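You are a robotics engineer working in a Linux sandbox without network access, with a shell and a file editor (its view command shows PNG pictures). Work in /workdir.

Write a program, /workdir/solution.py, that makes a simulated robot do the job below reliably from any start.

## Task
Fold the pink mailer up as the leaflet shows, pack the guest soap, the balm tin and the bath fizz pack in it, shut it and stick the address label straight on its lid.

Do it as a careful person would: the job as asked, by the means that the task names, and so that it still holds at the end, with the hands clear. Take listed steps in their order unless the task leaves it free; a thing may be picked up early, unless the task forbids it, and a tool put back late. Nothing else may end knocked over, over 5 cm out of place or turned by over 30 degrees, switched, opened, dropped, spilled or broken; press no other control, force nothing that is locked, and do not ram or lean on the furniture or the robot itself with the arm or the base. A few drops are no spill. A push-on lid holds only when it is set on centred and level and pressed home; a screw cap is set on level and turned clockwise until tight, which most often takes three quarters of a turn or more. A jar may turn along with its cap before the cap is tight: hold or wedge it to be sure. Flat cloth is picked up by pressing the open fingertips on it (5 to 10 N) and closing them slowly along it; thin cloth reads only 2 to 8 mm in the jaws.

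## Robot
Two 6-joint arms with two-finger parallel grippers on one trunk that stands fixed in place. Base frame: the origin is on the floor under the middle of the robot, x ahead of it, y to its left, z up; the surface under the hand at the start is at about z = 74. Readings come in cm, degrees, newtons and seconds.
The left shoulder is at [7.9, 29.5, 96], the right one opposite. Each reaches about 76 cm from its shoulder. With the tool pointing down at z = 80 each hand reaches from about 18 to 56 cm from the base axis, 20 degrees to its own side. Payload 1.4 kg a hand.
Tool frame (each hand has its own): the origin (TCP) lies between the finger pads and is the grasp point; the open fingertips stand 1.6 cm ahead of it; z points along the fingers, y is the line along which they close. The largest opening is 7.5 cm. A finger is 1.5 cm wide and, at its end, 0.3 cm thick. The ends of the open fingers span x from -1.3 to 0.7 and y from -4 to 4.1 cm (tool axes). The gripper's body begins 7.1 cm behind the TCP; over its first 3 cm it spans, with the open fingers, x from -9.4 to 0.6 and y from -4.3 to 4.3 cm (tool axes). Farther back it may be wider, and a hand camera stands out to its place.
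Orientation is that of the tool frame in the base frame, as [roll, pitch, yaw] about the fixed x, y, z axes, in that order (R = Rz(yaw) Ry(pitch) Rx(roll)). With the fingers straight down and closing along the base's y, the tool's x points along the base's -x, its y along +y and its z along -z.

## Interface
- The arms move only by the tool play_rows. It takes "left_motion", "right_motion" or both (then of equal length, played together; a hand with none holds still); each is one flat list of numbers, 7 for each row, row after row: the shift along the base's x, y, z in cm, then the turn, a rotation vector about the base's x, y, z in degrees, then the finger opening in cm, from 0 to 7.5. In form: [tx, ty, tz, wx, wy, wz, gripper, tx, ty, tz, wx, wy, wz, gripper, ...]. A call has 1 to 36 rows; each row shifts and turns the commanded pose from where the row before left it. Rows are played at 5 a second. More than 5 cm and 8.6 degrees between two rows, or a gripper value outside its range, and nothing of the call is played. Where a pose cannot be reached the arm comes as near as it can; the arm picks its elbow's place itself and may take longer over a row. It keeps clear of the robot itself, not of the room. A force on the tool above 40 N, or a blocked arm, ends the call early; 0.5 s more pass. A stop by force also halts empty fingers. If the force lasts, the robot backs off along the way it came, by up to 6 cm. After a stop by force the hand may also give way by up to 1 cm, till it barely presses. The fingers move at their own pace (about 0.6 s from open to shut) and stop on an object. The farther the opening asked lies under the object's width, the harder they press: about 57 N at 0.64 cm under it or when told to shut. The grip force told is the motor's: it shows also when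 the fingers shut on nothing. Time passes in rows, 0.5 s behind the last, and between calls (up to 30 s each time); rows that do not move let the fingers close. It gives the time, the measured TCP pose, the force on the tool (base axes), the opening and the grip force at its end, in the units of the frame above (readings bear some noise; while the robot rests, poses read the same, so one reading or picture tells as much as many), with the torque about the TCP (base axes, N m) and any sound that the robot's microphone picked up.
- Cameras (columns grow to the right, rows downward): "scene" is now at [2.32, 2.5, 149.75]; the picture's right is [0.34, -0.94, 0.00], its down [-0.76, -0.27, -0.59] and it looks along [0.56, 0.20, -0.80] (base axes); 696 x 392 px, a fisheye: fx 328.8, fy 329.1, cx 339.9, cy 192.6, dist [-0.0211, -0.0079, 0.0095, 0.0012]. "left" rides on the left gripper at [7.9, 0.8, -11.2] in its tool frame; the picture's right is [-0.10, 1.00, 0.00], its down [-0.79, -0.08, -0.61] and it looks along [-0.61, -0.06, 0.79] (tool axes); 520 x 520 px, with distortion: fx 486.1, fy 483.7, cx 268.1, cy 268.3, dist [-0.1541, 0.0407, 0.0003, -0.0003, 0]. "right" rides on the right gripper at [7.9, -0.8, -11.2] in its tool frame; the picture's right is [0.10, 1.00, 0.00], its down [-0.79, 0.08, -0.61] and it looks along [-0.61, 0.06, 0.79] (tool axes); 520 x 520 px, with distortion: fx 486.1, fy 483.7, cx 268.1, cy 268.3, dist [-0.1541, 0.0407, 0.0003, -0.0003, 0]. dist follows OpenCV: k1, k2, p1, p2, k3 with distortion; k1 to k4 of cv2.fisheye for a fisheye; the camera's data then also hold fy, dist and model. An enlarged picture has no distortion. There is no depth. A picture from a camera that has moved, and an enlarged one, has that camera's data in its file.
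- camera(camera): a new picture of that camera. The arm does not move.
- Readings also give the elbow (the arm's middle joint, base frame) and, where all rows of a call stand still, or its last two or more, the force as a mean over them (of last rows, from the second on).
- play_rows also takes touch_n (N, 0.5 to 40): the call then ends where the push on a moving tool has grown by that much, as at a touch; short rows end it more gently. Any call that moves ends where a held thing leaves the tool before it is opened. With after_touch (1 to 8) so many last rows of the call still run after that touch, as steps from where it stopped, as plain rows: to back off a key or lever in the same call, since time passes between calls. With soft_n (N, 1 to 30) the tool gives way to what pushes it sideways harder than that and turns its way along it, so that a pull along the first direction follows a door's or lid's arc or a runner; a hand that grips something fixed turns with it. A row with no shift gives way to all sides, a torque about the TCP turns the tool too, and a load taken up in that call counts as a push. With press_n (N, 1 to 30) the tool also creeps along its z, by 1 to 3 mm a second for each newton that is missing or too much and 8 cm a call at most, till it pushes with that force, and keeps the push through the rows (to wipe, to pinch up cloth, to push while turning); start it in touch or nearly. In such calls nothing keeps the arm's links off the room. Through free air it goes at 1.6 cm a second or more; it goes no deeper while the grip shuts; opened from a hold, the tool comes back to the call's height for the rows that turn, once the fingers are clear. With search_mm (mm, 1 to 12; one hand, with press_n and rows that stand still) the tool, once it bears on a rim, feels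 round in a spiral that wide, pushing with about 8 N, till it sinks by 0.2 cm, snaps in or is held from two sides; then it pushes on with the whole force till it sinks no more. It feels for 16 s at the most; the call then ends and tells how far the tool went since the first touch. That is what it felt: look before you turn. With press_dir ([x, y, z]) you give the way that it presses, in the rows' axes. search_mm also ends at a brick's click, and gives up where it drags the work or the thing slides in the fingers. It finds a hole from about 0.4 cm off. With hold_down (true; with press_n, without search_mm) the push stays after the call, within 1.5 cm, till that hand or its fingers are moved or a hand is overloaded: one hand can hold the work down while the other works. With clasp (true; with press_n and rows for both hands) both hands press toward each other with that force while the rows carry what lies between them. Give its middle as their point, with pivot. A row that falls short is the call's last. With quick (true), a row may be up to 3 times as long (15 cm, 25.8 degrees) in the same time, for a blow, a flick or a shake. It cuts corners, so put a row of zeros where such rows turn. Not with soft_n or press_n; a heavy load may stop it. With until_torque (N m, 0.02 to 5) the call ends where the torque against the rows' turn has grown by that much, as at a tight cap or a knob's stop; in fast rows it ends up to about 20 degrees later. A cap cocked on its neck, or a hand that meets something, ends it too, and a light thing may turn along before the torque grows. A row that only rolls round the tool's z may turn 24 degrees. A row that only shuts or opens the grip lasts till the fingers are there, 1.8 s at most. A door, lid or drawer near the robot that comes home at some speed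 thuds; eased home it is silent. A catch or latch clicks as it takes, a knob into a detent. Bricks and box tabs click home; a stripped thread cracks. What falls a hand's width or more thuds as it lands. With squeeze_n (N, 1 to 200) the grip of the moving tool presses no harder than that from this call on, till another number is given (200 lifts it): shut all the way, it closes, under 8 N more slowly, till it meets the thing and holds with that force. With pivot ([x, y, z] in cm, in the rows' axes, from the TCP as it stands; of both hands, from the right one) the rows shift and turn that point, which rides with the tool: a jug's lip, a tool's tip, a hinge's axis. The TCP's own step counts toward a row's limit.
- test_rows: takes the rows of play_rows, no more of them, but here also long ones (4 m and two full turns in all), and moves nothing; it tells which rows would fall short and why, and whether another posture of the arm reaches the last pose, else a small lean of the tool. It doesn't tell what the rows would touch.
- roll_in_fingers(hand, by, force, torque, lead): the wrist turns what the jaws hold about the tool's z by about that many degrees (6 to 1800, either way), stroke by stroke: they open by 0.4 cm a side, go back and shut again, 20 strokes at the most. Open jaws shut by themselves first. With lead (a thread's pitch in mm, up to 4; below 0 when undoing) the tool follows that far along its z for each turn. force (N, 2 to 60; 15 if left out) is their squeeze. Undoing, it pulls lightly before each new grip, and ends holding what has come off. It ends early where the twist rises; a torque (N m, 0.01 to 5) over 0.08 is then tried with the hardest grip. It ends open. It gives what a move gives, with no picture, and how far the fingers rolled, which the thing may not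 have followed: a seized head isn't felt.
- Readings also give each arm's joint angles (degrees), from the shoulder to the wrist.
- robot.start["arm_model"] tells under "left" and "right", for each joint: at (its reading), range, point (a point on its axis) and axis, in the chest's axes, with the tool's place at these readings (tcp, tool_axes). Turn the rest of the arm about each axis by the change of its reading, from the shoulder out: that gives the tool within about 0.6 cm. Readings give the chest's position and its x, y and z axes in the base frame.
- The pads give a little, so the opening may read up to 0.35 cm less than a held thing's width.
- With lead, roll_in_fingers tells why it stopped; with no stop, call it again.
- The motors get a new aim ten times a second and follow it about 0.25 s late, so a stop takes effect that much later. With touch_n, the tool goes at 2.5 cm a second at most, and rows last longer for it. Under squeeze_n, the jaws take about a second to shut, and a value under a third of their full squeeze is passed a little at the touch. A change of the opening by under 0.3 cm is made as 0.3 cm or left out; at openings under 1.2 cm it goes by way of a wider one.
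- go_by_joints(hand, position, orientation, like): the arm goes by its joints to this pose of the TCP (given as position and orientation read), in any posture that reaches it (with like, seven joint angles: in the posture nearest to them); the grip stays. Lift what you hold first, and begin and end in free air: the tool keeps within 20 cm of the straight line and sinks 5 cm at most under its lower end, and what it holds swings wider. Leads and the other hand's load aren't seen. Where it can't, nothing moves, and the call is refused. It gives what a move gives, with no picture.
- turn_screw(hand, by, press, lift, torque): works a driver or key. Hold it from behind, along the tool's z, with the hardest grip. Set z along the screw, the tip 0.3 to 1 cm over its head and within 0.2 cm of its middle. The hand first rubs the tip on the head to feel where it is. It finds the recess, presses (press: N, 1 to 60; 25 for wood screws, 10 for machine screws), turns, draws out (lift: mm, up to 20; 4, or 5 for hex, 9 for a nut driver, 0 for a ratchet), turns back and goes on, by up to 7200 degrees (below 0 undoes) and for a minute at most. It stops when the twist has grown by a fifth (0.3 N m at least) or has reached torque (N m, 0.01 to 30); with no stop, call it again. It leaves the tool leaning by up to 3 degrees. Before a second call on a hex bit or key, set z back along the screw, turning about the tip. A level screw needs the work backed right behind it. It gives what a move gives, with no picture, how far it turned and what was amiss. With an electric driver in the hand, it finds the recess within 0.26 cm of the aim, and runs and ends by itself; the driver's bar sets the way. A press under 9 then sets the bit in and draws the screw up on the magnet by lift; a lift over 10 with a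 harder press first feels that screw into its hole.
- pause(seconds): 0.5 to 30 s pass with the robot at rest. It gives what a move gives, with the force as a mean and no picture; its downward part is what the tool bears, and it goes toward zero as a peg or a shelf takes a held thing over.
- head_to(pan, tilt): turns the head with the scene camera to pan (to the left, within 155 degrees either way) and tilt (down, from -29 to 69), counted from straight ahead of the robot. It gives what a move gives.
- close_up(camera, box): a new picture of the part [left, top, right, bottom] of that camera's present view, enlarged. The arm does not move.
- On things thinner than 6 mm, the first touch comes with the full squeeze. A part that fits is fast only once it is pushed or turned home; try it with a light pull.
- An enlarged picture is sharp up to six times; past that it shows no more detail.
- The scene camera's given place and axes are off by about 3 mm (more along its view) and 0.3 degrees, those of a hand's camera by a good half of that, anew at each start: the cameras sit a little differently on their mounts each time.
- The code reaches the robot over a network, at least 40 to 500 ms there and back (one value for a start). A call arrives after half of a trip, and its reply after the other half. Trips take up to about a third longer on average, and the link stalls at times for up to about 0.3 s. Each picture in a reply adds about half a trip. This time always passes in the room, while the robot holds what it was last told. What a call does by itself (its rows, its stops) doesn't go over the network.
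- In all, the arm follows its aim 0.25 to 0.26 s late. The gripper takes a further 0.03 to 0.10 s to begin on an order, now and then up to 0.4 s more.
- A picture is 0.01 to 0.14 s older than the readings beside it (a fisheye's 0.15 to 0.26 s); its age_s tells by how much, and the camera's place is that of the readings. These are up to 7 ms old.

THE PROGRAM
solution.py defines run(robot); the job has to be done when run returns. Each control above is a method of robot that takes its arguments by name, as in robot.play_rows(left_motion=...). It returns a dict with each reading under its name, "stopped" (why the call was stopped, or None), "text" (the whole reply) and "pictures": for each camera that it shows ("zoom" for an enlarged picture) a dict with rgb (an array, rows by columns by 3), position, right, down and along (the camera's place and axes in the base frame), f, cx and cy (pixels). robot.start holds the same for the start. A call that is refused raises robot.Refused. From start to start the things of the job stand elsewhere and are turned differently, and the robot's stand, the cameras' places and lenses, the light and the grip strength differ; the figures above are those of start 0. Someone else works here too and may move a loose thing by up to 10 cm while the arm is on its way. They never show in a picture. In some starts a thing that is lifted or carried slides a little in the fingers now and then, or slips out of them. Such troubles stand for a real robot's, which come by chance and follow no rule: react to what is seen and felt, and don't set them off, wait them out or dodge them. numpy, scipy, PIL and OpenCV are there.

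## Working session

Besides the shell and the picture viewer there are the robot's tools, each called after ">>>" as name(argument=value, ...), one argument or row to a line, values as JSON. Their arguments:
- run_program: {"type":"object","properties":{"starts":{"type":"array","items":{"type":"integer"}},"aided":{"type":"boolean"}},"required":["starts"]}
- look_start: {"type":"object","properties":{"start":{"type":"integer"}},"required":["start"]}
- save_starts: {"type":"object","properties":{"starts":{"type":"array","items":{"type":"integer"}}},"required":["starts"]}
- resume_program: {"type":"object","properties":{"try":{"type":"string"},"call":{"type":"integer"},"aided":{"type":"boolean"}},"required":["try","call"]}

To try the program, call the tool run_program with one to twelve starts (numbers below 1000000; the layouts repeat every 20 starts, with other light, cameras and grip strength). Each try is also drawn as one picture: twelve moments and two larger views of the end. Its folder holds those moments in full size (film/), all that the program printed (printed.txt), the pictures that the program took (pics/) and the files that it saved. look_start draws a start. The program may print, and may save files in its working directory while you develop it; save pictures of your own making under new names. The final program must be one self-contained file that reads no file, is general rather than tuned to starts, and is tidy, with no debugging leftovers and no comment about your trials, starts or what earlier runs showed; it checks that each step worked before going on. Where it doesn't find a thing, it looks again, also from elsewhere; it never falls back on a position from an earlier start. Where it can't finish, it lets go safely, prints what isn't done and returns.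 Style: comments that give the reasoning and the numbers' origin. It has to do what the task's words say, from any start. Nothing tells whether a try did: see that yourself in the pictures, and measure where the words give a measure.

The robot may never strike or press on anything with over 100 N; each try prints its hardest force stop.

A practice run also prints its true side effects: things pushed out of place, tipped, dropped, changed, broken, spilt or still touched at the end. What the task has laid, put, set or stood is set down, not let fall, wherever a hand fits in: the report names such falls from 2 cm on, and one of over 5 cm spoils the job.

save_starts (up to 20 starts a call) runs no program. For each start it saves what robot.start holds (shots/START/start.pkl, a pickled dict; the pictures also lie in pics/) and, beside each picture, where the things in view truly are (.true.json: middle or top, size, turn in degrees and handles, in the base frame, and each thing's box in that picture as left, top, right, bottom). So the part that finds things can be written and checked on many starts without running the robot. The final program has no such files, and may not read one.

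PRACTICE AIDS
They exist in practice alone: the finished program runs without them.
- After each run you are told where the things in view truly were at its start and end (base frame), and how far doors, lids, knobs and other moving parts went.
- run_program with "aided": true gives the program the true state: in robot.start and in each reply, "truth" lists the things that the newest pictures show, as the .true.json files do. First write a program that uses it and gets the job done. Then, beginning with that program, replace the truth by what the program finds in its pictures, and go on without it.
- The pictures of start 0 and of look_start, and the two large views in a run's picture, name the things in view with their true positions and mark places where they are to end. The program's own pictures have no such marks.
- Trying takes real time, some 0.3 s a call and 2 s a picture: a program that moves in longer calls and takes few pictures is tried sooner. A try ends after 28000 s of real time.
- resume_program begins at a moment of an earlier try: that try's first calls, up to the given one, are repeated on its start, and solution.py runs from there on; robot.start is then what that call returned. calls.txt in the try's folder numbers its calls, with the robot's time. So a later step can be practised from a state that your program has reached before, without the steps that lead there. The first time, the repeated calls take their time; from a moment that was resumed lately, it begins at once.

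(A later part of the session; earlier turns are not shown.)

```bash
cd /workdir && sed -n 260,500p dev/e_job.py
```

```text
        self.go(hand, Push(-12 * Z, PAD))
        self.look()

    def leave(self, hand, width=4, rise=6):
        arm = self.arm[hand]
        self.go(hand, (arm.now, Push()), width, width, BRISK, raised(arm.now, rise), squeeze_n=200)

    def astride(self, hand, out, z, roll, width, inward=0, up=0):
        """The hand astride its side wall: the inner fingertip's place, the outward roll, the opening and the push."""
        s = SIDE[hand]
        R = jaws(180, 35, -s * roll)
        point = fingertip(R, -s * Y, width)
        return self.at((-0.3, s * out, z), R, point), width, Push(self.box[:3, :3] @ (0, -s * inward, up), point)

    def roll_over(self, hand):
        s, other, step = SIDE[hand], OTHER[hand], partial(self.astride, hand)
        holder = self.arm[other]
        held, before, flat = holder.goal, holder.now, self.angles[hand + " outer"] < 25
        self.angles.update(zip(side_panels(hand), (49, 51, 61)))
        if flat:
            self.go(hand, TRAVEL, step(21.5, 8, 15, 0), BRISK, step(22, 2.5, 25, 0))
            self.go(other, self.box @ about((0, -9 * s, 0), X, 8 * s) @ inv(self.box) @ held)
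            self.go(hand, step(20.5, 1.7, 28, 0), step(18.3, 1.7, 28, 0))
            self.move({other: [held], hand: [step(18, 1.7, 28, 0, 1.5, 0.5)]})
            self.box = pose(p=(holder.now - before)[:3, 3] * (1, 1, 0)) @ self.box
            marks = [(17.6, 1.9, 28, 0, 1, 1.2), (15.5, 4.2, 28, 0, 1.3, 1.1), (12.5, 6.8, 25, 2, 1.4, 0.4), (9.6, 7.8, 22, 4, 2.5, -0.3), (7.2, 8, 20, 5, 3, -1.5),
                     (5.4, 7.2, 18, 5.2, 2.2, -2.6)]
        else:
            self.go(hand, TRAVEL, step(13, 12, 25, 5), BRISK, step(12, 5.8, 35, 5))
            marks = [(11, 5.8, 35, 5, 1, 0), (7.3, 6.4, 30, 5, 2, 0), (5, 6.2, 22, 5, 2.5, -1)]
        marks = np.array(marks + [(4.7, 5.7, 15, 5, 1.2, -3.2), (4.7, 4, 12, 4.5, 0.3, -3.5), (5.4, 2.6, 7, 3.7, -0.3, -3.5), (6.2, 1.8, 1, 2.9, -0.8, -3.3)])
        self.follow(hand, [step(*(a + t * (b - a))) for a, b in zip(marks, marks[1:]) for t in np.linspace(0.125, 1, 8)], stride=2.5, limit=2)

    def seat_tabs(self, hand):
        """The slots have only 1 mm of play, so the pads drag the tabs down while the jaws sweep them over it. Then a fingertip presses them home."""
        s, arm, step, clicks = SIDE[hand], self.arm[hand], partial(self.astride, hand), self.clicks
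        self.go(hand, step(7, 1.8, 0, 2), SLOW, step(8.5, 1.9, 0, 0), rest=6, squeeze_n=12)
        self.go(hand, SLOW, step(8.5, 1.6, 0, 0, 0, -9), step(8.5, 1, 0, 0, 0, -18), rest=2)
        self.grasp(hand, "side wall", 0.5, 1.3, squeeze_n=200, rest=6)
        middle, R = apply(inv(self.box) @ arm.now, TIP)[1], jaws(180, 16)
        self.leave(hand, 2.5, 6)
        self.angles.update(zip(side_panels(hand), (90, 80, 100)))
        point = fingertip(R, X, 0)
        ridge = self.at((-3.9, middle - 0.3 * s, 5.6), R, point)
        if self.clicks < clicks + 2:
            self.go(hand, BRISK, (raised(ridge, 1.8), 0), 0, 0, SLOW, raised(ridge, 0.7), rest=2)
            aside = self.box[:3, 1] * ((arm.goal - arm.now)[:3, 3] @ self.box[:3, 1])
            for force in (8, 16, 24, 31):
                if self.clicks < clicks + 2:
                    self.go(hand, SLOW, (arm.now if force > 8 else pose(p=0.7 * aside) @ ridge, Push(-force * Z, point)), rest=2)
            self.let_go(hand)
        self.park(hand)
        self.expect(self.clicks > clicks, "the tabs did not click")

    def roll_side(self, hand):
        if self.angles[hand + " outer"] < 72:
            if not self.rolled:
                self.stand_front(hand)
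            self.roll_over(hand)
        else:
            self.go(hand, TRAVEL, self.astride(hand, 6.5, 8, 0, 4), STEADY, self.astride(hand, 6.5, 1.8, 0, 4), rest=0)
        self.seat_tabs(hand)
        self.rolled += (hand,)
        self.look()

    def shift(self, hand, place):
        """The hand that holds a wall sets the box elsewhere."""
        arm = self.arm[hand]
        if apart(self.box, place) > 1.5:
            T = place @ inv(self.box) @ arm.goal
            self.go(hand, (raised(arm.goal, 0.5), Push()), BRISK, raised(T, 0.5), STEADY, T, Push(-12 * Z, PAD))
            self.box = place
            self.look()

    def gift_grip(self, name, place, turn=0, roll=0, lean=0):
        _, _, ahead, usual = BERTHS[name]
        R = jaws(180, usual + lean, roll)
        return place @ pose(rot(Z, turn)) @ tool((-ahead, 0, 0.55 + 3 * sind(abs(roll))), R, fingertip(R, X, 0))

    def take_gift(self, name, attitude):
        arm, width = self.arm["left"], GIFTS[name][1]
        T = self.gift_grip(name, self.places[name], *attitude)
        self.go("left", TRAVEL, (raised(T, 7), OPEN), BRISK, raised(T, 3.5), rest=2)
        gift = self.confirm("left", name, self.places[name])
        T = self.gift_grip(name, gift, *attitude)
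        self.things.pop(name)
        self.go("left", STEADY, raised(T, 2.7), rest=2)
        drift = T[:3, 1] * ((arm.now - arm.goal)[:3, 3] @ T[:3, 1])
        self.go("left", SLOW, pose(p=-0.7 * drift) @ T, rest=2)
        self.expect(arm.now[2, 3] < T[2, 3] + 1.1, f"a finger came down on the {name}")
        self.grasp("left", name, width - 0.6, width + 0.4, squeeze_n=12)
        self.taken, self.in_hand = T, inv(arm.now) @ gift
        self.in_hand[1, 3] = (inv(T) @ gift)[1, 3]
        arm.carried = [apply(self.in_hand, BODIES[name])]
        self.go("left", STEADY, raised(T, 2), BRISK, raised(T, 4), rest=0)

    def lay_gift(self, name):
        arm, width = self.arm["left"], GIFTS[name][1] + 0.5

        def berth():
            return self.box @ pose(p=(*BERTHS[name][:2], CARD))

        for _ in range(3):
            self.go("left", CARRY, raised(self.gift_grip(name, berth()), 7))
            if self.look() < 1:
                break
        self.expect(arm.width > 1, f"the {name} has slipped out of the fingers")
        foot = apply(inv(arm.now), self.confirm("left", name, arm.now @ self.in_hand)[:3, 3])
        T = tool(berth()[:3, 3], self.gift_grip(name, berth())[:3, :3], foot)
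        snug = pose(p=1.5 * self.box[:3, 0]) @ T
        self.go("left", STEADY, raised(T, 6), raised(T, 0.8), SLOW, raised(snug, 0.6), (snug, Push(-Z)), rest=2)
        self.expect(arm.now[2, 3] < T[2, 3] + 1, f"the {name} has landed on something")
        arm.carried, self.places[name] = (), berth()
        self.go("left", (arm.now, Push()), width, width, STEADY, raised(arm.now, 3), BRISK, raised(arm.now, 8), squeeze_n=200)

    def on_flap(self, spot, out, upright, force):
        """Gives the function that sets a finger on a flap of the upright lid, whose hinge is at spot."""
        axis = np.cross(out, -X)

        def step(finger, angle, turn, width, share, radius, bend=0, veer=0):
            point = fingertip(upright, finger, width)
            tip = apply(panel_poses(self.angles)["lid"], spot) - bend * X + radius * rot(axis, angle) @ out
            return self.at(tip, rot(axis, turn) @ upright, point), width, Push(share * self.box[:3, :3] @ rot(axis, veer) @ force, point)

        return step

    def twist(self, hand, step, start, share):
        """A push on a flap would bend the lid instead, so its crease is begun by a twist; then the outer finger pushes it past square."""
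        turn = min(78, start + 10)
        self.approach(hand, step(X, start - 12, min(78, start + 24), 4, 0, 7.5))
        self.go(hand, STEADY, step(X, start - 35, turn, 4, 0, 3.4), step(X, start, turn, 0, 0, 2.8), 0, 0,
                *(step(X, angle, angle, 0, share, 2.8) for angle in np.linspace(min(78, start + 15), 78, 4)), step(X, 80, 78, 3, 0.8, 3), 3, rest=0)
        self.follow(hand, [step(X, angle, 78, 3, 1, 3) for angle in range(90, 111, 4)], limit=2.5)
        self.go(hand, 3, rest=10)

    def fold_wing(self, hand):
        s, wing = SIDE[hand], hand + " wing"
        step = self.on_flap((17.2, s * 7.7, 0), s * Y, jaws(s * 90, 58), (0.5, -3.1 * s, 0))

        def poke(angle):
            turn, width, share, radius, bend = (np.interp(angle, (60, 80, 100, 120, 160), marks) for marks in (
                (6, 0, 0, 0, 0), (5.5, 5.4, 4.8, 3.6, 2), (0.35, 0.75, 0.8, 1, 1), (3.4, 3.4, 3.1, 2.9, 2.9), (0, 0.4, 0.4, -0.2, 0)))
            return step(-X, angle, turn, width, share, radius, bend, min(0, angle - 99))

        if self.angles[wing] < 45:
            self.twist(hand, step, self.angles[wing], 0)
            self.go(hand, step(X, 70, 70, 3, 0, 3), step(X, 50, 60, 3, 0, 7), BRISK, step(-X, 40, 20, 6, 0, 7))
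            self.angles[wing] = 60
            self.look(wing)
        else:
            self.go(hand, TRAVEL, step(-X, 40, 20, 6, 0, 7), rest=0)
        self.go(hand, step(-X, 48, 12, 6, 0, 3.4))
        self.follow(hand, [poke(angle) for angle in range(65, 143, 3)], stride=1.5, limit=2)
        self.angles[wing] = 143
        self.go(hand, SLOW, step(-X, 147, 0, 2.83, 0, 4.9), rest=20)
        self.go(hand, step(-X, 125, 0, OPEN, 0, 7.3), OPEN, BRISK, step(-X, 55, 0, OPEN, 0, 7.3))
        self.angles[wing] = 86
        self.look(wing)

    def on_ridge(self, lid, lean, width, force=0, depth=2, behind=0):
        """The left hand astride the lid's end, its far finger on the lid and its near one on the tuck."""
        upright = jaws(90, 48)
        point = fingertip(upright, X, width)
        spot = apply(panel_poses({"back": 90, "lid": lid})["lid"], (21.96 - depth, 1.5, -CARD / 2 - behind))
        return self.at(spot, rot(-Y, lean) @ upright, point), width, Push(-force * Z, point)

    def fold_tuck(self):
        step, right = self.on_flap((21.96, -3.8, 0), Z, jaws(-90, 48), (1.3, 0, -4)), self.arm["right"]
        self.twist("right", step, self.angles["tuck"], 1.2)
        self.angles["tuck"] = 115
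        self.look("lid", "tuck")
        self.expect(self.angles["lid"] < 25 and apply(right.now, TIP + right.push[3:])[2] < self.table + 16.2, "the tuck has not bent")
        lid = self.angles["lid"]
        self.go("left", TRAVEL, self.on_ridge(lid, 0, 4.6, 0, -4, 1.2), STEADY, self.on_ridge(lid, 0, 4.6, 0, 1, 1.2),
                SLOW, self.on_ridge(lid, 0, 3.8, 1, 2, 0.4), self.on_ridge(2, 0, 2.9, 1.5))
        back = pose(p=self.box[:3, :3] @ (-4, -2, 0.8)) @ right.now
        self.go("right", (right.now, Push()), STEADY, back, BRISK, pose(p=-6 * self.box[:3, 1]) @ raised(back, 3), rest=0)
        self.park("right")
        self.angles["tuck"] = 127
        self.look("lid", "tuck")

    def close(self):
        step = self.on_ridge
        self.go("left", SLOW, step(2, 0, 2.9, 1.5), STEADY, *(step(lid, lid, 2.9, 1.8 + lid / 70) for lid in range(10, 61, 10)),
                SLOW, step(66, 61, 3.1, 2.6), step(71, 58, 3.4, 2.6))
        self.angles.update(back=90, lid=90, tuck=89)
        self.go("left", SLOW, step(73, 42, 4.2, 2.6), step(75, 22, 4.6, 3), step(90, 15, 4.6, 4), step(90, 15, 4.6, 12), rest=5)
        self.let_go("left", raised(self.arm["left"].now, 12))
        self.check_lid()

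    def check_lid(self):
        """From above, a lid that is ajar looks much like a shut one, so the left camera looks from the side. A loose tuck creeps out within 3 s."""
        self.park("left")
        self.look("lid")
        self.go("left", TRAVEL, (self.at((0, 14, 9), jaws(90, 42)), OPEN), rest=3)
        likeness = Likeness(self.hand_view("left"), self.wood["left"], self.arm["left"].parts[:4])
        self.angles["lid"] = max(range(90, 0, -3), key=lambda lid: likeness.score(self.box, self.angles | {"lid": lid}))
        print('   lid', self.angles["lid"])  #dev
        self.park("left")

    def label_grip(self, label, side, turn, pitch):
        return label @ tool((-3, 0, 0), rot(Y, pitch) @ rot(Z, turn) @ np.c_[side * Y, side * Z, X])

    def take_label(self, attitude):
        def held(u, z):
            return self.label_grip(label @ pose(p=(u, 0, z)), *attitude)

        label = self.places[LABEL]
        self.go("right", TRAVEL, (held(-5, 2), 3.4), rest=2)
        if not isinstance(self, Rehearsal): JOB[0] and (record('hover', self.zoom(label[:3, 3], 9), hiding=self.hiding(), guess=label, wood=self.wood['scene']), record('hover', self.hand_view('right'), guess=label, wood=self.wood['right']))  #dev
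        self.go("right", STEADY, held(-2, 0), SLOW, held(0, 0), rest=2)
        self.go("right", (held(0, 0.3), 1.2), 0, 0, 0, SLOW, held(0, 2), held(0.7, 4), held(0.7, 7), BRISK, held(0, 11))

    def stick_label(self, attitude):
        spot, arm, R = self.box @ LABEL_SPOT, self.arm["right"], jaws(100, 45)
        point, pitch, skew = fingertip(R, X, 0), attitude[-1], np.eye(4)

        def held(rise, z=0):
            return self.label_grip(spot @ pose(p=(7.5 - 7.5 * cosd(rise), 0, 7.5 * sind(rise) + z)) @ inv(skew), *attitude)

        def press(u):
            self.land("left", spot @ tool((u, 0, 0), R, point), 2, Push(-7 * Z, point))

        for _ in range(3):
            self.go("right", CARRY, held(pitch, 6), STEADY, held(pitch, 3))
            moved, spot = self.look(), self.box @ LABEL_SPOT
            if moved < 1:
                break
        expected = arm.now @ inv(self.label_grip(np.eye(4), *attitude[:2], 0))
        skew = inv(expected) @ self.confirm("scene", LABEL, expected)
        self.go("right", SLOW, held(pitch, 1.5), *map(held, np.linspace(pitch, 5, 4)))
        press(2.5)
        self.go("right", SLOW, (held(5, 0.3), 1.4), 1.4, pose(p=-3.7 * spot[:3, 0]) @ held(5, 0.3), rest=0)
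        self.go("right", BRISK, raised(arm.goal, 3), rest=0)
        self.park("right")
        self.let_go("left")
        press(-2.2)
        self.let_go("left", raised(self.arm["left"].now, 8))
        self.park("left")
        self.look()
        self.places[LABEL] = self.confirm("scene", LABEL, self.box @ LABEL_SPOT)
```

```bash
cd /workdir && cat dev/f_plan.py dev/z_dev.py dev/exp.py
```

```text
def near_hand(place):
    return "left" if place[1, 3] > -1 else "right"


class Job(Steps):
    def best(self, options, trial):
        """The option, of (cost, option) pairs, with which a trial has reach and room at the least cost."""
        least, chosen = np.inf, None
        for cost, option in sorted(options, key=lambda pair: pair[0]):
            if cost >= least:
                break
            rehearsal = Rehearsal(self, least - cost)
            try:
                trial(rehearsal, option)
                least, chosen = cost + rehearsal.trouble, option
                shown = rehearsal.lacks  #dev
                if cost in (0, .5) and least > cost + .5: print('   nominal', self.stage, round(cost, 1), {k: round(float(v), 1) for k, v in shown.items() if v > 0})  #dev
            except NoRoom:
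                pass
        if chosen is None:
            raise Failed("there is no way to reach it")
        if least > .9: print('   best', self.stage, round(least, 1), (*chosen[0][:2, 3].tolist(), round(yaw_of(chosen[0])), chosen[1]) if np.shape(chosen[0]) == (4, 4) else chosen, {k: round(float(v), 1) for k, v in shown.items() if v > 0})  #dev
        return chosen

    def site(self, x, y, work, hands=(None,)):
        """The place nearest to (x, y), and the hand, that suit work(job, place, hand). The present place is preferred."""
        def trial(job, option):
            job.park(*HANDS)
            work(job, *option)

        def cost(place):
            far = np.linalg.norm((place[0, 3] - x, (place[1, 3] - y) / 1.5, yaw_of(place) / 2)) / 4
            return far * far / 2 if place is self.box else far + 0.5

        places = [level(x + dx, y + dy, self.table, turn) for dx in range(-8, 7, 2) for dy in range(-12, 13, 2) for turn in (0, -10, 10)]
        return self.best([(cost(place), (place, hand)) for place in places + [self.box] for hand in hands], trial)

    def until(self, done, what, step, *arguments, loose=(), hands=HANDS, tries=4):
        """Repeat a step till it is seen to be done. After a mishap, the loose panels are measured anew."""
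        for _ in range(tries):
            if done():
                return
            try:
                step(*arguments)
            except Failed as why:
                print(f"{what}: {why}")
                self.back_off(hands)
                self.look(*loose)
        if not done():
            raise Failed("could not " + what)

    def back_off(self, hands):
        """Put back what is carried and take both hands away, the one that holds the mailer down last."""
        left = self.arm["left"]
        if len(left.carried) and left.width > 1:
            self.go("left", STEADY, raised(left.now, max(0, self.table + 9 - left.now[2, 3])), CARRY, raised(self.taken, 5), SLOW, self.taken)
        left.carried = ()
        for hand in sorted(hands, key=lambda hand: hand == self.holder):
            if apply(self.arm[hand].now, TIP)[2] < self.table + 20:
                if hand == self.holder and self.angles["back"] > 70 > max(self.angles["left outer"], self.angles["right outer"]):
                    self.lower_back(hand)
                self.leave(hand, OPEN if self.arm[hand].width > 0.1 else 0)
            self.park(hand)

    def folded(self, panel, least):
        return lambda: self.angles[panel] > least

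    def lay_out(self):
        def work(job, place, hand):
            job.box = place
            for hand in HANDS:
                job.fold_back_ear(hand)
            job.stroke(near_hand(place), place)

        def slide():
            spots = {(0, 14.5): 0, (3, 9): 0.5, (-3, 9): 0.5, (15, 6): 1}
            options = [(spots[a] + spots[b] + abs(heading - 115) / 60, ((a, (b[0], -b[1])), heading)) for a in spots for b in spots for heading in (70, 95, 115, 140)]
            self.drag(place, *self.best(options, lambda job, option: job.drag(place, *option)))

        place, _ = self.site(32, 0, work)
        self.until(lambda: apart(self.box, place) < 1.8, "lay the mailer out", slide, tries=7)

    def back_ear(self, hand):
        self.lay_out()
        self.fold_back_ear(hand)

    def back_ears(self):
        for hand in HANDS:
            self.until(self.folded(hand + " back ear", 78), f"fold the {hand} back ear", self.back_ear, hand, loose=[hand + " back ear"])

    def carry_for(self, work, hands):
        """Carry the mailer by a back ear to where work(job, hand) has room, which also raises the back wall. Gives that hand."""
        def there(job, place, hand):
            job.box, job.angles["back"] = place, 36
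            work(job, hand)
            job.stroke(near_hand(place), pose(p=4 * X) @ place, stay=True)

        for _ in range(4):
            place, hand = self.site(38, 0, there, hands)
            if apart(self.box, place) < 1.5 and self.angles["back"] > 29:
                self.park(hand)
                return hand
            self.stroke(near_hand(place), place)
        raise Failed("the back wall does not rise")

    def front_wall(self):
        def work(job, hand):
            job.fold_front(hand)
            for hand in HANDS:
                job.fold_front_ear(hand)

        self.fold_front(self.carry_for(work, ("right", "left")))

    def front_ear(self, hand):
        self.fold_front_ear(self.carry_for(Job.fold_front_ear, (hand,)))

    def front(self):
        self.until(self.folded("front", 81), "raise the front wall", self.front_wall, loose=["back", "front"])
        for hand in ("right", "left"):
            self.until(self.folded(hand + " front ear", 75), f"fold the {hand} front ear", self.front_ear, hand, loose=["front", hand + " front ear"])

    def walls(self):
        for count in (1, 2):
            loose = ["back"] * (count == 1) + [panel for hand in HANDS if hand not in self.rolled for panel in side_panels(hand)]
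            self.until(lambda: len(self.rolled) >= count, "roll the side walls", self.side, loose=loose, tries=3)

    def side(self):
        def roll(job, hand):
            job.until(lambda: hand in job.rolled, f"roll the {hand} wall", job.roll_side, hand, loose=side_panels(hand), hands=[hand], tries=5)

        def work(job, place, holder):
            hand = OTHER[holder]
            if job.rolled:
                job.hold_wall(holder)
            else:
                job.stroke(holder, place, stay=True)
            job.shift(holder, place)
            roll(job, hand)
            if holder not in job.rolled:
                job.hold_wall(hand)
                job.leave(holder)
                roll(job, holder)

        work(self, *self.site(41, 0, work, self.rolled or [hand for hand in HANDS if self.angles[hand + " outer"] < 25]))

    def set_for_packing(self):
        def work(job, place, hand):
            job.box = place
            for name, size in GIFTS.items():
                job.go("left", size[1], job.gift_grip(name, place @ pose(p=(*BERTHS[name][:2], CARD))))

        self.park(OTHER[self.holder])
        self.shift(self.holder, self.site(42, -4, work)[0])
        self.leave(self.holder)
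        self.park(*HANDS)
        self.look()

    def pack(self, name):
        self.find(name)
        if self.packed(name):
            return
        turns = range(0, 360, 30 if name == "balm tin" else 180)
        gift = self.places[name]
        options = [(abs(roll) / 8 + abs(lean) / 8 + abs(ik("left", self.gift_grip(name, gift, turn))[0][5]) / 200, (turn, roll, lean))
                   for turn in turns for roll in range(-18, 19, 3) for lean in (0, -8, 8, -16)]
        self.take_gift(name, self.best(options, lambda job, attitude: job.take_gift(name, attitude)))
        self.lay_gift(name)
        self.park("left")
        self.look()
        self.find(name)

    def packed(self, name):
        return within(self.box, self.places[name], 4.5, 6)

    def pack_all(self):
        for name in GIFTS:
            self.until(lambda: self.packed(name), f"pack the {name}", self.pack, name, tries=5)
            self.things.pop(name, None)

    def wing(self, hand):
        holder, grip = OTHER[hand], (-1.5, 4.4, 44)

        def work(job, place, _):
            job.box = place
            job.hold_wall(holder, *grip)
            job.fold_wing(hand)
            if hand == "right":
                job.park(*HANDS)
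                job.shut()
            else:
                job.park("right")
                job.hold_wall("left", *grip)

        self.hold_wall(holder, *grip)
        self.shift(holder, self.site(44, -3, work)[0])
        self.until(self.folded(hand + " wing", 79), f"fold the {hand} wing", self.fold_wing, hand, loose=[hand + " wing"], hands=[hand])
        self.leave(holder)
        self.park(*HANDS)
        self.look()

    def shut(self):
        self.fold_tuck()
        self.close()

    def label(self):
        self.find(LABEL)
        options = [(abs(turn - 20 * side) / 60 + abs(first - 33) / 12 + abs(second - 33) / 12, (side, turn, first, second))
                   for side in (1, -1) for turn in side * np.arange(-90, 31, 10) for first in (25, 33, 41, 49, 57) for second in (33, 41, 49)]
        side, turn, first, second = self.best(options, lambda job, o: (job.take_label(o[:3]), job.stick_label(o[:2] + o[3:])))
        self.take_label((side, turn, first))
        self.stick_label((side, turn, second))


class NoRoom(Exception):
    pass


class Rehearsal(Job):
    """Goes through steps in thought, and sums how many cm of room they lack. It gives up beyond a bound."""

    def __init__(self, job, bound):
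        self.__dict__.update(job.__dict__, arm={hand: copy.copy(arm) for hand, arm in job.arm.items()}, angles=dict(job.angles), things=dict(job.things), places=dict(job.places))
        self.bound, self.lacks, self.trouble = bound, {}, 0

    def lack(self, what, amount):
        if amount > 0: what += ':' + next(f.name for f in __import__('traceback').extract_stack()[::-1][2:] if f.name not in ('go', 'approach', 'follow', 'land', 'let_go')) if DEBUG else ''  #dev
        self.lacks[what] = max(self.lacks.get(what, 0), amount)
        self.trouble = sum(self.lacks.values())
        if self.trouble >= self.bound:
            raise NoRoom

    def rooted(self, body):
        """What rests on the table is continued far down, so that an overlap of flat things is measured sideways."""
        return np.r_[body, body[body[:, 2] < self.table + 1] - 30 * Z]

    def move(self, paths, **options):
        card = list(panel_bodies(self.box, self.angles).values())
        things, mailer, trunk = Fences(map(self.rooted, self.things.values())), Fences(card), Fences([TRUNK])
        for name, gap in zip(self.things, things.gaps(map(self.rooted, card)).min(0)):
            self.lack(name.split()[0], 1 - gap)
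        for hand, path in paths.items():
            arm, other = self.arm[hand], Fences(self.arm[OTHER[hand]].aimed_parts[4:])
            for item in path:
                for goal in item if isinstance(item, tuple) else [item]:
                    if isinstance(goal, Push):
                        arm.push = goal.force
                    elif np.isscalar(goal):
                        arm.grip = arm.width = goal
                    elif not isinstance(goal, Pace):
                        arm.q, margin = ik(hand, goal)
                        self.lack("reach", np.inf if margin < 1 else (5 - margin) / 2)
                parts, aimed = arm_parts(hand, arm.q, arm.grip), arm.aimed_parts
                self.lack("trunk", 2 * (1.8 - trunk.gaps(aimed).min()))
                self.lack("hands", 1.5 - other.gaps(aimed[4:]).min())
                self.lack("mailer", -mailer.gaps(parts[7:]).min())
                self.lack("table", self.table + 0.7 - min(part[:, 2].min() for part in parts[6:]))
                for name, gap in zip(self.things, things.gaps(parts[2:]).min(0)):
                    self.lack(name.split()[0], 1 - gap)
            arm.q_read = arm.motors(arm.q)

    def expect(self, condition, complaint):
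        pass

    def look(self, *loose):
        return 0

    def check_lid(self):
        self.park("left")

    def find(self, name):
        return self.places[name]

    def confirm(self, camera, name, expected):
        return expected

    def grasp(self, hand, what, thinnest, thickest, **how):
        self.arm[hand].grip = self.arm[hand].width = thinnest


import pickle, os, time, json, copy
np.set_printoptions(precision=2, suppress=True, linewidth=220)
_print = print; DEBUG = os.environ.get('DBG')
def print(*a):
    with open('log.txt', 'a') as f: _print(*a, file=f)
SHORT = {'front wall': 'F', 'back wall': 'B', 'lid': 'Lid', 'left outer wall': 'Lo', 'left wall top': 'Lt', 'left inner wall': 'Li', 'right outer wall': 'Ro', 'right wall top': 'Rt', 'right inner wall': 'Ri',
         'left front ear': 'LFe', 'left back ear': 'LBe', 'right front ear': 'RFe', 'right back ear': 'RBe', 'left lid wing': 'Lw', 'right lid wing': 'Rw'}
KNOWN = ('stops so far', 'time', 'left_', 'right_', 'chest', 'head', 'right joints', 'left joints', 'taken')
STUFF=[np.array([(x,y,z) for x,y in((27,-30),(38,-25),(62,-25),(62,-55),(27,-55)) for z in(74,81.5)]), block((28,66),(23,52),(74,77.2))]
gaps=lambda a,b: Fences(b).gaps(a)
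def pname(n): return n[12:].replace(' wall', '').replace('lid wing', 'wing').replace(' flap', '')
JOB = [None]
def record(kind, view, **d):
    j = JOB[0]
    if j is None: return
    jpg = cv2.imencode('.jpg', view.rgb.astype(np.uint8)[..., ::-1], [cv2.IMWRITE_JPEG_QUALITY, 96, cv2.IMWRITE_JPEG_SAMPLING_FACTOR, cv2.IMWRITE_JPEG_SAMPLING_FACTOR_444])[1]
    with open('seen.pkl', 'ab') as f: pickle.dump(d | dict(kind=kind, n=j.ncall, stage=j.stage, jpg=jpg, view={k: v for k, v in view.__dict__.items() if k != 'rgb'}, truth=j.truth, box=j.box, angles=dict(j.angles), loose=getattr(j, 'loose', ()), table=j.table, e0=getattr(j, 'e0', None)), f)
_init, _match = Likeness.__init__, match_thing
def _rec_init(self, view, wood, hiding): record('look', view, wood=wood, hiding=hiding); _init(self, view, wood, hiding)
Likeness.__init__ = _rec_init
def match_thing(view, wood, name, guess, *a, **k):
    r = _match(view, wood, name, guess, *a, **k); record('thing', view, wood=wood, name=name, guess=guess, a=a, k=k, result=r); return r
class Dev(Job):
    ncall = 0; truth = {}; verbose = False; t = 0
    def call(self, name, **kw):
        r = Job.call(self, name, **kw)
        self.last = {k: v for k, v in r.items() if 'gripper' in k} or getattr(self, 'last', {}); self.ncall += 1; self.t = r.get('time', self.t)
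        if r.get('truth'): self.truth = self.truth | {t['name']: t | {'at': self.ncall} for t in r['truth']}
        extra = [l for l in r['text'].split('\n') if not l.startswith(KNOWN) and 'of its own' not in l]
        if extra: print('   !!', self.ncall, extra)
        if name in ('close_up', 'camera'):
            with open('truths.jsonl', 'a') as f: f.write(json.dumps([self.ncall, sorted(os.listdir('pics'))[-1], r.get('truth')]) + '\n')
        if name == 'play_rows':
            with open('arms.pkl', 'ab') as f: pickle.dump((self.ncall, {h: dict(a.__dict__) for h, a in self.arm.items()}, getattr(self, 'box', None), {k: v for k, v in self.__dict__.items() if k in ('angles', 'holder', 'rolled', 'places', 'things', 'clicks', 'taken', 'in_hand')}), f)
            moved = [h for h in HANDS if h + '_motion' in kw]
            if self.verbose == 'own': self.call('camera', camera=moved[0])
            if self.verbose == 'other': self.call('camera', camera=OTHER[moved[0]])
            if self.verbose == 'zoom': self.zoom(apply(self.arm[moved[0]].now, TIP), 12)
            if self.verbose: self.show(moved)
        return r
    worst = {}
    def dev_check(self, hands):
        P = {h: arm_parts(h, a.q, a.grip) for h, a in self.arm.items()}
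        def note(k, g):
            if g.min() < self.worst.get(k, (99,))[0]: self.worst[k] = (round(float(g.min()), 1), [int(i) for i in np.unravel_index(g.argmin(), g.shape)], self.ncall + 1)
        note('hands', gaps(P['left'], P['right']))
        C = {h: arm_parts(h, ik(h, hands[h][1] if h in hands else a.sent)[0], a.grip) for h, a in self.arm.items()}
        note('cmd hands', gaps(C['left'], C['right']))
        for h in hands:
            q = self.arm[h].q
            note('cmd trunk', gaps(C[h], [TRUNK])[:, 0])
            note('trunk', gaps(P[h], [TRUNK])[:, 0]); note('table', np.array([p[:, 2].min() - 74 + 9 * (k < 4) for k, p in enumerate(P[h])]))
            if self.box is not None: note('card', gaps(P[h], list(panel_bodies(self.box, self.angles).values())) + 9 * (np.arange(len(P[h])) < 2)[:, None])
            note('stuff', gaps(P[h], list(self.things.values()) or [TRUNK]))
            note('joint', np.minimum(q - LOW, HIGH - q))
    def show(self, hands=(), tag=''):
        s = f'{self.ncall} {tag}'
        for h in hands:
            a = self.arm[h]; Bi = inv(self.box)
            P = TIP + a.push[3:]; p = apply(Bi @ a.now, P)
            s += f' {h[0]}{p.round(1)} e{(p - apply(Bi @ a.goal, P)).round(1)} r{(self.box[:3, :3].T @ between(a.goal, a.now)[3:]).round().astype(int)} f{(self.box[:3, :3].T @ a.load()).round(1)} w{a.width:.1f}/{self.last[h + "_gripper_force"]:.0f}'
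        m = self.truth.get('pink mailer'); b = ''
        if m: b += f" box{apply(inv(self.box), m['centre']).round(1)} {m['yaw'] + 90 - yaw_of(self.box):.0f}/{m['tilt']}"
        b += ' ' + ' '.join(f"{SHORT.get(n[12:], n[12:])}{'=' if t.get('at') == self.ncall else '~'}{t['now']:.0f}" for n, t in sorted(self.truth.items()) if abs(t.get('now', 0)) > 2.5)
        t = self.truth.get('address label')
        if t and t['at'] == self.ncall and t['centre'][2] != 81.5: b += f" label{t['centre']} {t['yaw'] + 90}/{t['tilt']} {t['foot_top_z']}"
        for n in GIFTS:
            t = self.truth.get(n); p = t and apply(inv(self.true_box()), t['centre'])
            if t and t['at'] == self.ncall and (abs(p[1]) < 9 or p[2] > 3) and not self.angles['left wing'] > 9: b += f" {n.split()[1]}{p.round(1)}/{t['tilt']}"
        if tag or b != getattr(self, 'shown', ''): s += b
        self.shown = b
        print(' '.join(s.split()))
    def true_box(self):
        m = self.truth['pink mailer']; return level(*m['centre'][:2], self.table, m['yaw'] + 90)
    def look(self, *loose):
        self.loose = loose; far = Job.look(self, *loose)
        if 'pink mailer' in self.truth:
            e = between(self.true_box(), self.box)[[0, 1, 5]]; self.e0 = getattr(self, 'e0', e)
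            bad = [f"{k}:{t['now']:.0f}>{self.angles[k]:.0f}" for n, t in self.truth.items() if (k := pname(n)) in PANELS and t['at'] == self.ncall and abs(t['now'] - self.angles[k]) > (5 if k in loose else 14)]
            if bad or np.linalg.norm((e - self.e0) / (1, 1, 4)) > .55: print('   SEE', self.ncall, (e - self.e0).round(1), *bad)
            self.show(tag='@ ' + sorted(os.listdir('pics'))[-1][:3])
        else: print(self.ncall, '@', sorted(os.listdir('pics'))[-1][:3], f'box{self.box[:2, 3].round(1)} {yaw_of(self.box):.0f}', *(f"{''.join(w[0] for w in k.title().split())}={self.angles[k]:.0f}" for k in PANELS if self.angles[k]))
        return far
    def confirm(self, hand, name, expected):
        T = Job.confirm(self, hand, name, expected); print('   confirm', self.ncall, name.split()[1], between(expected, T)[[0, 1, 2, 5]].round(1)); return T
    def snap(self, tag='', radius=19):
        self.zoom(apply(self.box, (2, 0, 4)), radius); self.show(tag='@' + tag + ' ' + sorted(os.listdir('pics'))[-1][:3])
    def save(self, tag):
        pickle.dump({k: v for k, v in self.__dict__.items() if k not in ('robot', 'arm', 'scene')} | {'_arm': {h: a.__dict__ for h, a in self.arm.items()}, '_scene': self.scene.__dict__}, open(f'ck_{tag}.pkl', 'wb'))
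        print(f'== {tag} done: call {self.ncall} t {self.t}'); self.worst.clear()
    def load(self, f):
        d = pickle.load(open(f, 'rb'))
        for h, a in d.pop('_arm').items(): self.arm[h].__dict__.update(a); self.arm[h].push = np.r_[self.arm[h].push, 0, 0, 0][:6]
        self.scene = View.__new__(View); self.scene.__dict__.update(d.pop('_scene'))
        self.__dict__.update(d)
        if hasattr(self.arm['left'], 'give'):
            from types import SimpleNamespace as NS
            c = pickle.load(open('/workdir/cal.pkl', 'rb'))[int(re.search(r'start(\d+)', f)[1])]
            for a in self.arm.values(): del a.give
            D = self.adjust(c['blank'], NS(**c['above'], view=NS(T=c['above']['T'])), [(self.arm[h], q, w, o, NS(**s)) for h, q, w, o, s in c['sights']]) @ inv(c['blank'])
            self.box = D @ self.box; self.places = {k: D @ T for k, T in self.places.items()}; self.__dict__.pop('e0', 0)
            for h, a in self.arm.items(): a.q = ik(h, a.now)[0]

def run(robot):
    j = JOB[0] = Dev(robot)
    if RESUME: j.load('/workdir/runs/' + RESUME)
    try:
        for st in STAGES:
            name, *args = st.split(':'); j.stage = st
            globals()[name](j, *args) if name.startswith('x_') else getattr(j, name)(*args)
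            j.save(st.replace(':', '_'))
    except Exception:
        import traceback; L = traceback.format_exc().splitlines(); print(L[-1], *[l.split()[-1] for l in L if l.startswith('  File')][1:])
        j.snap('fail')
    robot.head_to(pan=150, tilt=0)

VS = {}
def V(value, lo, hi):
    import sys; f = sys._getframe(1)
    return VS.setdefault((f.f_code.co_name, f.f_lineno, f.f_lasti), [value, lo, hi])[0]
def x_v(j,how=True): j.verbose=how
def x_q(j): j.verbose=False
def x_peek(j,hand='right',u=3,v=8,z=3,head=80,tilt=30,dist=28):
    R=aim(float(head),float(tilt),0)
    j.go(hand,TRAVEL,tool(apply(j.box,(float(u),float(v),float(z))),R,np.array([7.9,0,-11.2])+float(dist)*np.array([-.61,0,.79])),rest=2)
    j.call('camera',camera=hand)
def x_cam(j,hand): j.call('camera',camera=hand)
def x_top(j,hand='right',v=8.3):
    R=jaws(180,35); s=SIDE[hand]; p=fingertip(R,X,0)
    T=j.at((0,s*float(v),5.55),R,p); c=j.clicks
    j.go(hand,BRISK,raised(T,1.5),0,0,SLOW,T)
    for f in (5,12,18,23,28,33):
        j.go(hand,SLOW,(T,Push(-f*Z,p)),rest=2)
        if j.clicks>c+1: break
    j.call('camera',camera=hand); j.call('camera',camera=OTHER[hand])
    j.let_go(hand)
def x_park(j): j.park(*HANDS); j.look()
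def x_set(j,x,y,yaw=0): j.box=level(float(x),float(y),74,float(yaw))
def x_g(j,k,v): globals()[k]=float(v)
def x_label(j):
    j.park(*HANDS); j.overview(-40,50); j.zoom((50.7,-42.9,81),9); t=j.truth['address label']; print(t); print([(n,t) for n,t in j.truth.items() if 'pink' not in n and n not in GIFTS and n!='address label'])
    c=np.array(t['centre'])
    for p,R in (((43,-36,86),jaws(90,50)),((44,-44,86),jaws(190,55))):
        j.go('right',TRAVEL,tool(p,R),rest=2); j.call('camera',camera='right')
def x_wait(j,n=5,dt=2):
    for _ in range(int(n)): j.call('pause',seconds=float(dt)); j.snap('wait',14)
```

```bash
cd /workdir && ls runs | tail -12; ls runs/107_start13; cat S; ./S 107 | cut -c1-220 | head -150
```

```text
106_start12
106_start13
106_start17
106_start4
106_start7
107_start0
107_start13
107_start14
107_start16
107_start17
107_start18
107_start4
arms.pkl
calls.txt
ck_back_ears.pkl
ck_calibrate.pkl
ck_front.pkl
ck_set_for_packing.pkl
ck_survey.pkl
ck_walls.pkl
ck_x_v.pkl
film
film.png
log.txt
pics
printed.txt
seen.pkl
solution.py
truths.jsonl
#!/usr/bin/env python3
# S run-prefix : events of a batch; angles at the ends of stages
import sys,re,glob
for d in sorted(glob.glob(f'/workdir/runs/{sys.argv[1]}*')):
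    old={}; new={}; out=['#### '+d.split('/')[-1]]
    for l in open(d+'/log.txt'):
        l=l.strip()
        if re.match(r'\d+ @',l): new={k:int(v) for k,v in re.findall(r'(\w+)[=~](-?\d+)',l)}; n=l.split()[0]
        elif re.match(r'\d+ [lr]\[|(left|right) True|nominal|best|confirm|== x_|.*heard: click, click',l): pass
        elif l.startswith('=='):
            out.append(f"<{l.split()[1]} {l.split()[4]} "+' '.join(f'{k}{v}' for k,v in new.items() if abs(v-old.get(k,0))>4 and k[-1] not in 'oit')+'>'); old=new
        else: out.append('\n  '+re.sub(r'[~^]{4,} ?|np.int64| \(the readings.*','',l)[:170]+'\n')
    print(' '.join(out).replace('\n \n','\n').replace(' >','>'))
#### 107_start0 <calibrate 33> <survey 42> <back_ears 85 LBe89 RBe91> <front 153 B31 F73 LFe87 RFe86> 
  !! 164 ['left hand out of reach, approached as far as the arm can: row 9 (row 9: the arm would meet the other arm; short by 0.5 cm and 0.0 degrees)']
  roll the left wall: a move ended early: the arm would meet the other arm
  !! 183 ['left hand out of reach, approached as far as the arm can: row 1 (row 1: the arm would meet the other arm; short by 1.0 cm and 7.0 degrees)']
  roll the left wall: a move ended early: the arm would meet the other arm
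  roll the left wall: the tabs did not click
  SEE 208 [-0.5  0.2  0.3]
  roll the right wall: the side wall is not in the fingers
 <walls 252 B90 F88> <set_for_packing 257> <pack_all 302> <wing_left 326 Lw84> <wing_right 352 Rw83> 
  SEE 361 [ 0.3  0.1 -0.4] tuck:105>115
  lid 87
 <shut 373 Lw89 Lid91 Rw89 flap88> <label 396>
#### 107_start13 <calibrate 33> <survey 42> <back_ears 120 LBe90 RBe88> <front 187 B32 F77 LFe85 RFe85> 
  roll the left wall: the tabs did not click
  roll the right wall: the side wall is not in the fingers
  !! 266 ['stopped in row 5 (right hand): the force on the tool passed its limit at 42 N
  roll the right wall: a move ended early: stopped in row 5 (right hand): the force on the tool passed its limit at 42 N
  !! 285 ['stopped in row 6 (right hand): the force on the tool passed its limit at 40 N
  roll the right wall: a move ended early: stopped in row 6 (right hand): the force on the tool passed its limit at 40 N
 <walls 302 B89 F89 LFe90 RFe90> <set_for_packing 307> 
  pack the balm tin: the balm tin is not where it was
  pack the balm tin: the balm tin is not where it was
  pack the balm tin: the balm tin is not where it was
  pack the balm tin: the balm tin is not where it was
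  pack the balm tin: the balm tin is not where it was
  <run_path>.Failed: could not pack the balm tin pack_all until

#### 107_start14 <calibrate 33> <survey 42> <back_ears 84 LBe88 RBe87> 
  SEE 100 [ 0.2 -0.1  0.8] back:37>32
 <front 170 B41 F76 LFe89 RFe83> 
  roll the left wall: the tabs did not click
  roll the right wall: the side wall is not in the fingers
 <walls 252 B90 F88 RFe90> <set_for_packing 257> <pack_all 302> 
  !! 320 ['stopped in row 1 (left hand): the held thing left the tool; the commanded pose is now the measured one']
  SEE 326 [-0.5  0.2 -1.5]
 <wing_left 338 Lw83> <wing_right 364 Rw85> 
  SEE 373 [-1.4 -0.2 -0.5] lid:6>0
  lid 87
 <shut 386 Lw89 Lid91 flap88> <label 409>
#### 107_start16 <calibrate 33> <survey 42> <back_ears 94 LBe89 RBe89> <front 161 B34 F78 LFe85 RFe88> 
  roll the right wall: the tabs did not click
 <walls 229 B88 F88 LFe90> <set_for_packing 232> 
  route left 14.0 -0.1
  pack the balm tin: the balm tin is not where it was
 <pack_all 291> 
  SEE 304 [ 0.3  0.2 -0.3] left wing:56>62
 <wing_left 315 Lw84> <wing_right 341 Rw83> 
  SEE 350 [ 0.5  0.2 -0. ] tuck:124>115
  SEE 354 [ 0.4  0.2 -0. ] tuck:132>127
  lid 90
 <shut 362 Lw89 Lid91 Rw89 flap88> <label 385>
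#### 107_start17 <calibrate 33> <survey 42> <back_ears 95 LBe88 RBe90> <front 162 B34 F77 LFe87 RFe87> 
  !! 173 ['left hand out of reach, approached as far as the arm can: row 10 (row 10: the arm would meet the other arm; short by 1.5 cm and 2.0 degrees)']
  roll the left wall: a move ended early: the arm would meet the other arm
  SEE 178 [0.5 0.1 2.9]
  roll the left wall: the side wall is not in the fingers
  SEE 198 [ 0.1 -0.   0.9] front:69>85
  roll the left wall: the tabs did not click
  SEE 224 [ 0.2  0.3 -0.9] front:69>85
  roll the left wall: the tabs did not click
  roll the left wall: the tabs did not click
  roll the side walls: could not roll the left wall
  roll the left wall: the tabs did not click
  roll the left wall: the tabs did not click
  roll the left wall: the tabs did not click
  SEE 336 [-0.1  0.2  0.6] right back ear:71>88
  roll the left wall: the tabs did not click
  SEE 355 [-0.1  0.2 -0.1] right back ear:68>88
  roll the left wall: the tabs did not click
  SEE 374 [-0.1  0.3  0.9] right back ear:65>88
  roll the side walls: could not roll the left wall
  SEE 378 [-0.1  0.1 -0.1] left inner:68>88 right back ear:70>88 left top:37>17
  SEE 380 [-0.1  0.1  0.1] right back ear:70>88
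  roll the side walls: the right back ear is not in the fingers
  SEE 385 [-0.2  0.1  0.6] left inner:68>88 left top:37>17
  <run_path>.Failed: could not roll the side walls walls until

#### 107_start18 <calibrate 33> <survey 42> <back_ears 94 LBe89 RBe92> <front 180 B34 F78 LFe88 RFe85> 
  SEE 189 [ 0.1 -0.1 -1.2] right back ear:114>91
  !! 191 ['left hand out of reach, approached as far as the arm can: row 10 (row 10: the arm would meet the other arm; short by 1.7 cm and 2.0 degrees)']
  roll the left wall: a move ended early: the arm would meet the other arm
  !! 194 ['left hand out of reach, approached as far as the arm can: row 6 (row 6: the arm would meet the other arm; short by 1.2 cm and 0.0 degrees)']
  roll the side walls: a move ended early: the arm would meet the other arm
  !! 197 ['the right forearm leant on something, up to 5 N']
  roll the left wall: the side wall is not in the fingers
  roll the right wall: the tabs did not click
  SEE 276 [-0.1  0.1 -0.5] right inner:108>100
 <walls 286 B90 F90 RFe90> <set_for_packing 291> <pack_all 336> 
  SEE 349 [ 0.2  0.1 -2. ]
  SEE 357 [ 0.3  0.  -2. ]
 <wing_left 360 Lw84> 
  SEE 375 [ 0.1 -0.2  2.3]
 <wing_right 386 Rw84> 
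  SEE 398 [ 0.5  0.1 -1. ]
  lid 87
 <shut 406 Lw89 Lid91 flap88> 
  SEE 414 [-0.3 -0.3  3. ]
  SEE 416 [-0.3 -0.2  1.8]
 <label 431>
#### 107_start4 <calibrate 33> <survey 42> <back_ears 102 LBe89 RBe88> <front 172 B33 F73 LFe84 RFe88> <walls 227 B88 F88 LFe90> <set_for_packing 230> 
  SEE 254 [ 0.5  0.1 -1.2]
 <pack_all 275> 
  SEE 290 [ 0.3  0.2 -2.9] left wing:58>64
  SEE 298 [ 0.3  0.1 -1.9]
  SEE 301 [ 0.5  0.1 -1.4]
 <wing_left 301 Lw84> 
  SEE 303 [ 0.5 -0.  -1.4]
  SEE 325 [ 0.3 -0.   2.6]
  SEE 328 [0.6 0.1 0.8]
 <wing_right 328 Rw83> 
  SEE 330 [0.5 0.1 0.8]
  SEE 337 [ 0.6  0.  -0.7] tuck:92>115
  SEE 341 [ 0.6 -0.1 -0.2]
  lid 90
 <shut 349 Lw89 Lid91 Rw89 flap88> 
  SEE 367 [ 0.5  0.  -0.2]
 <label 372>
```

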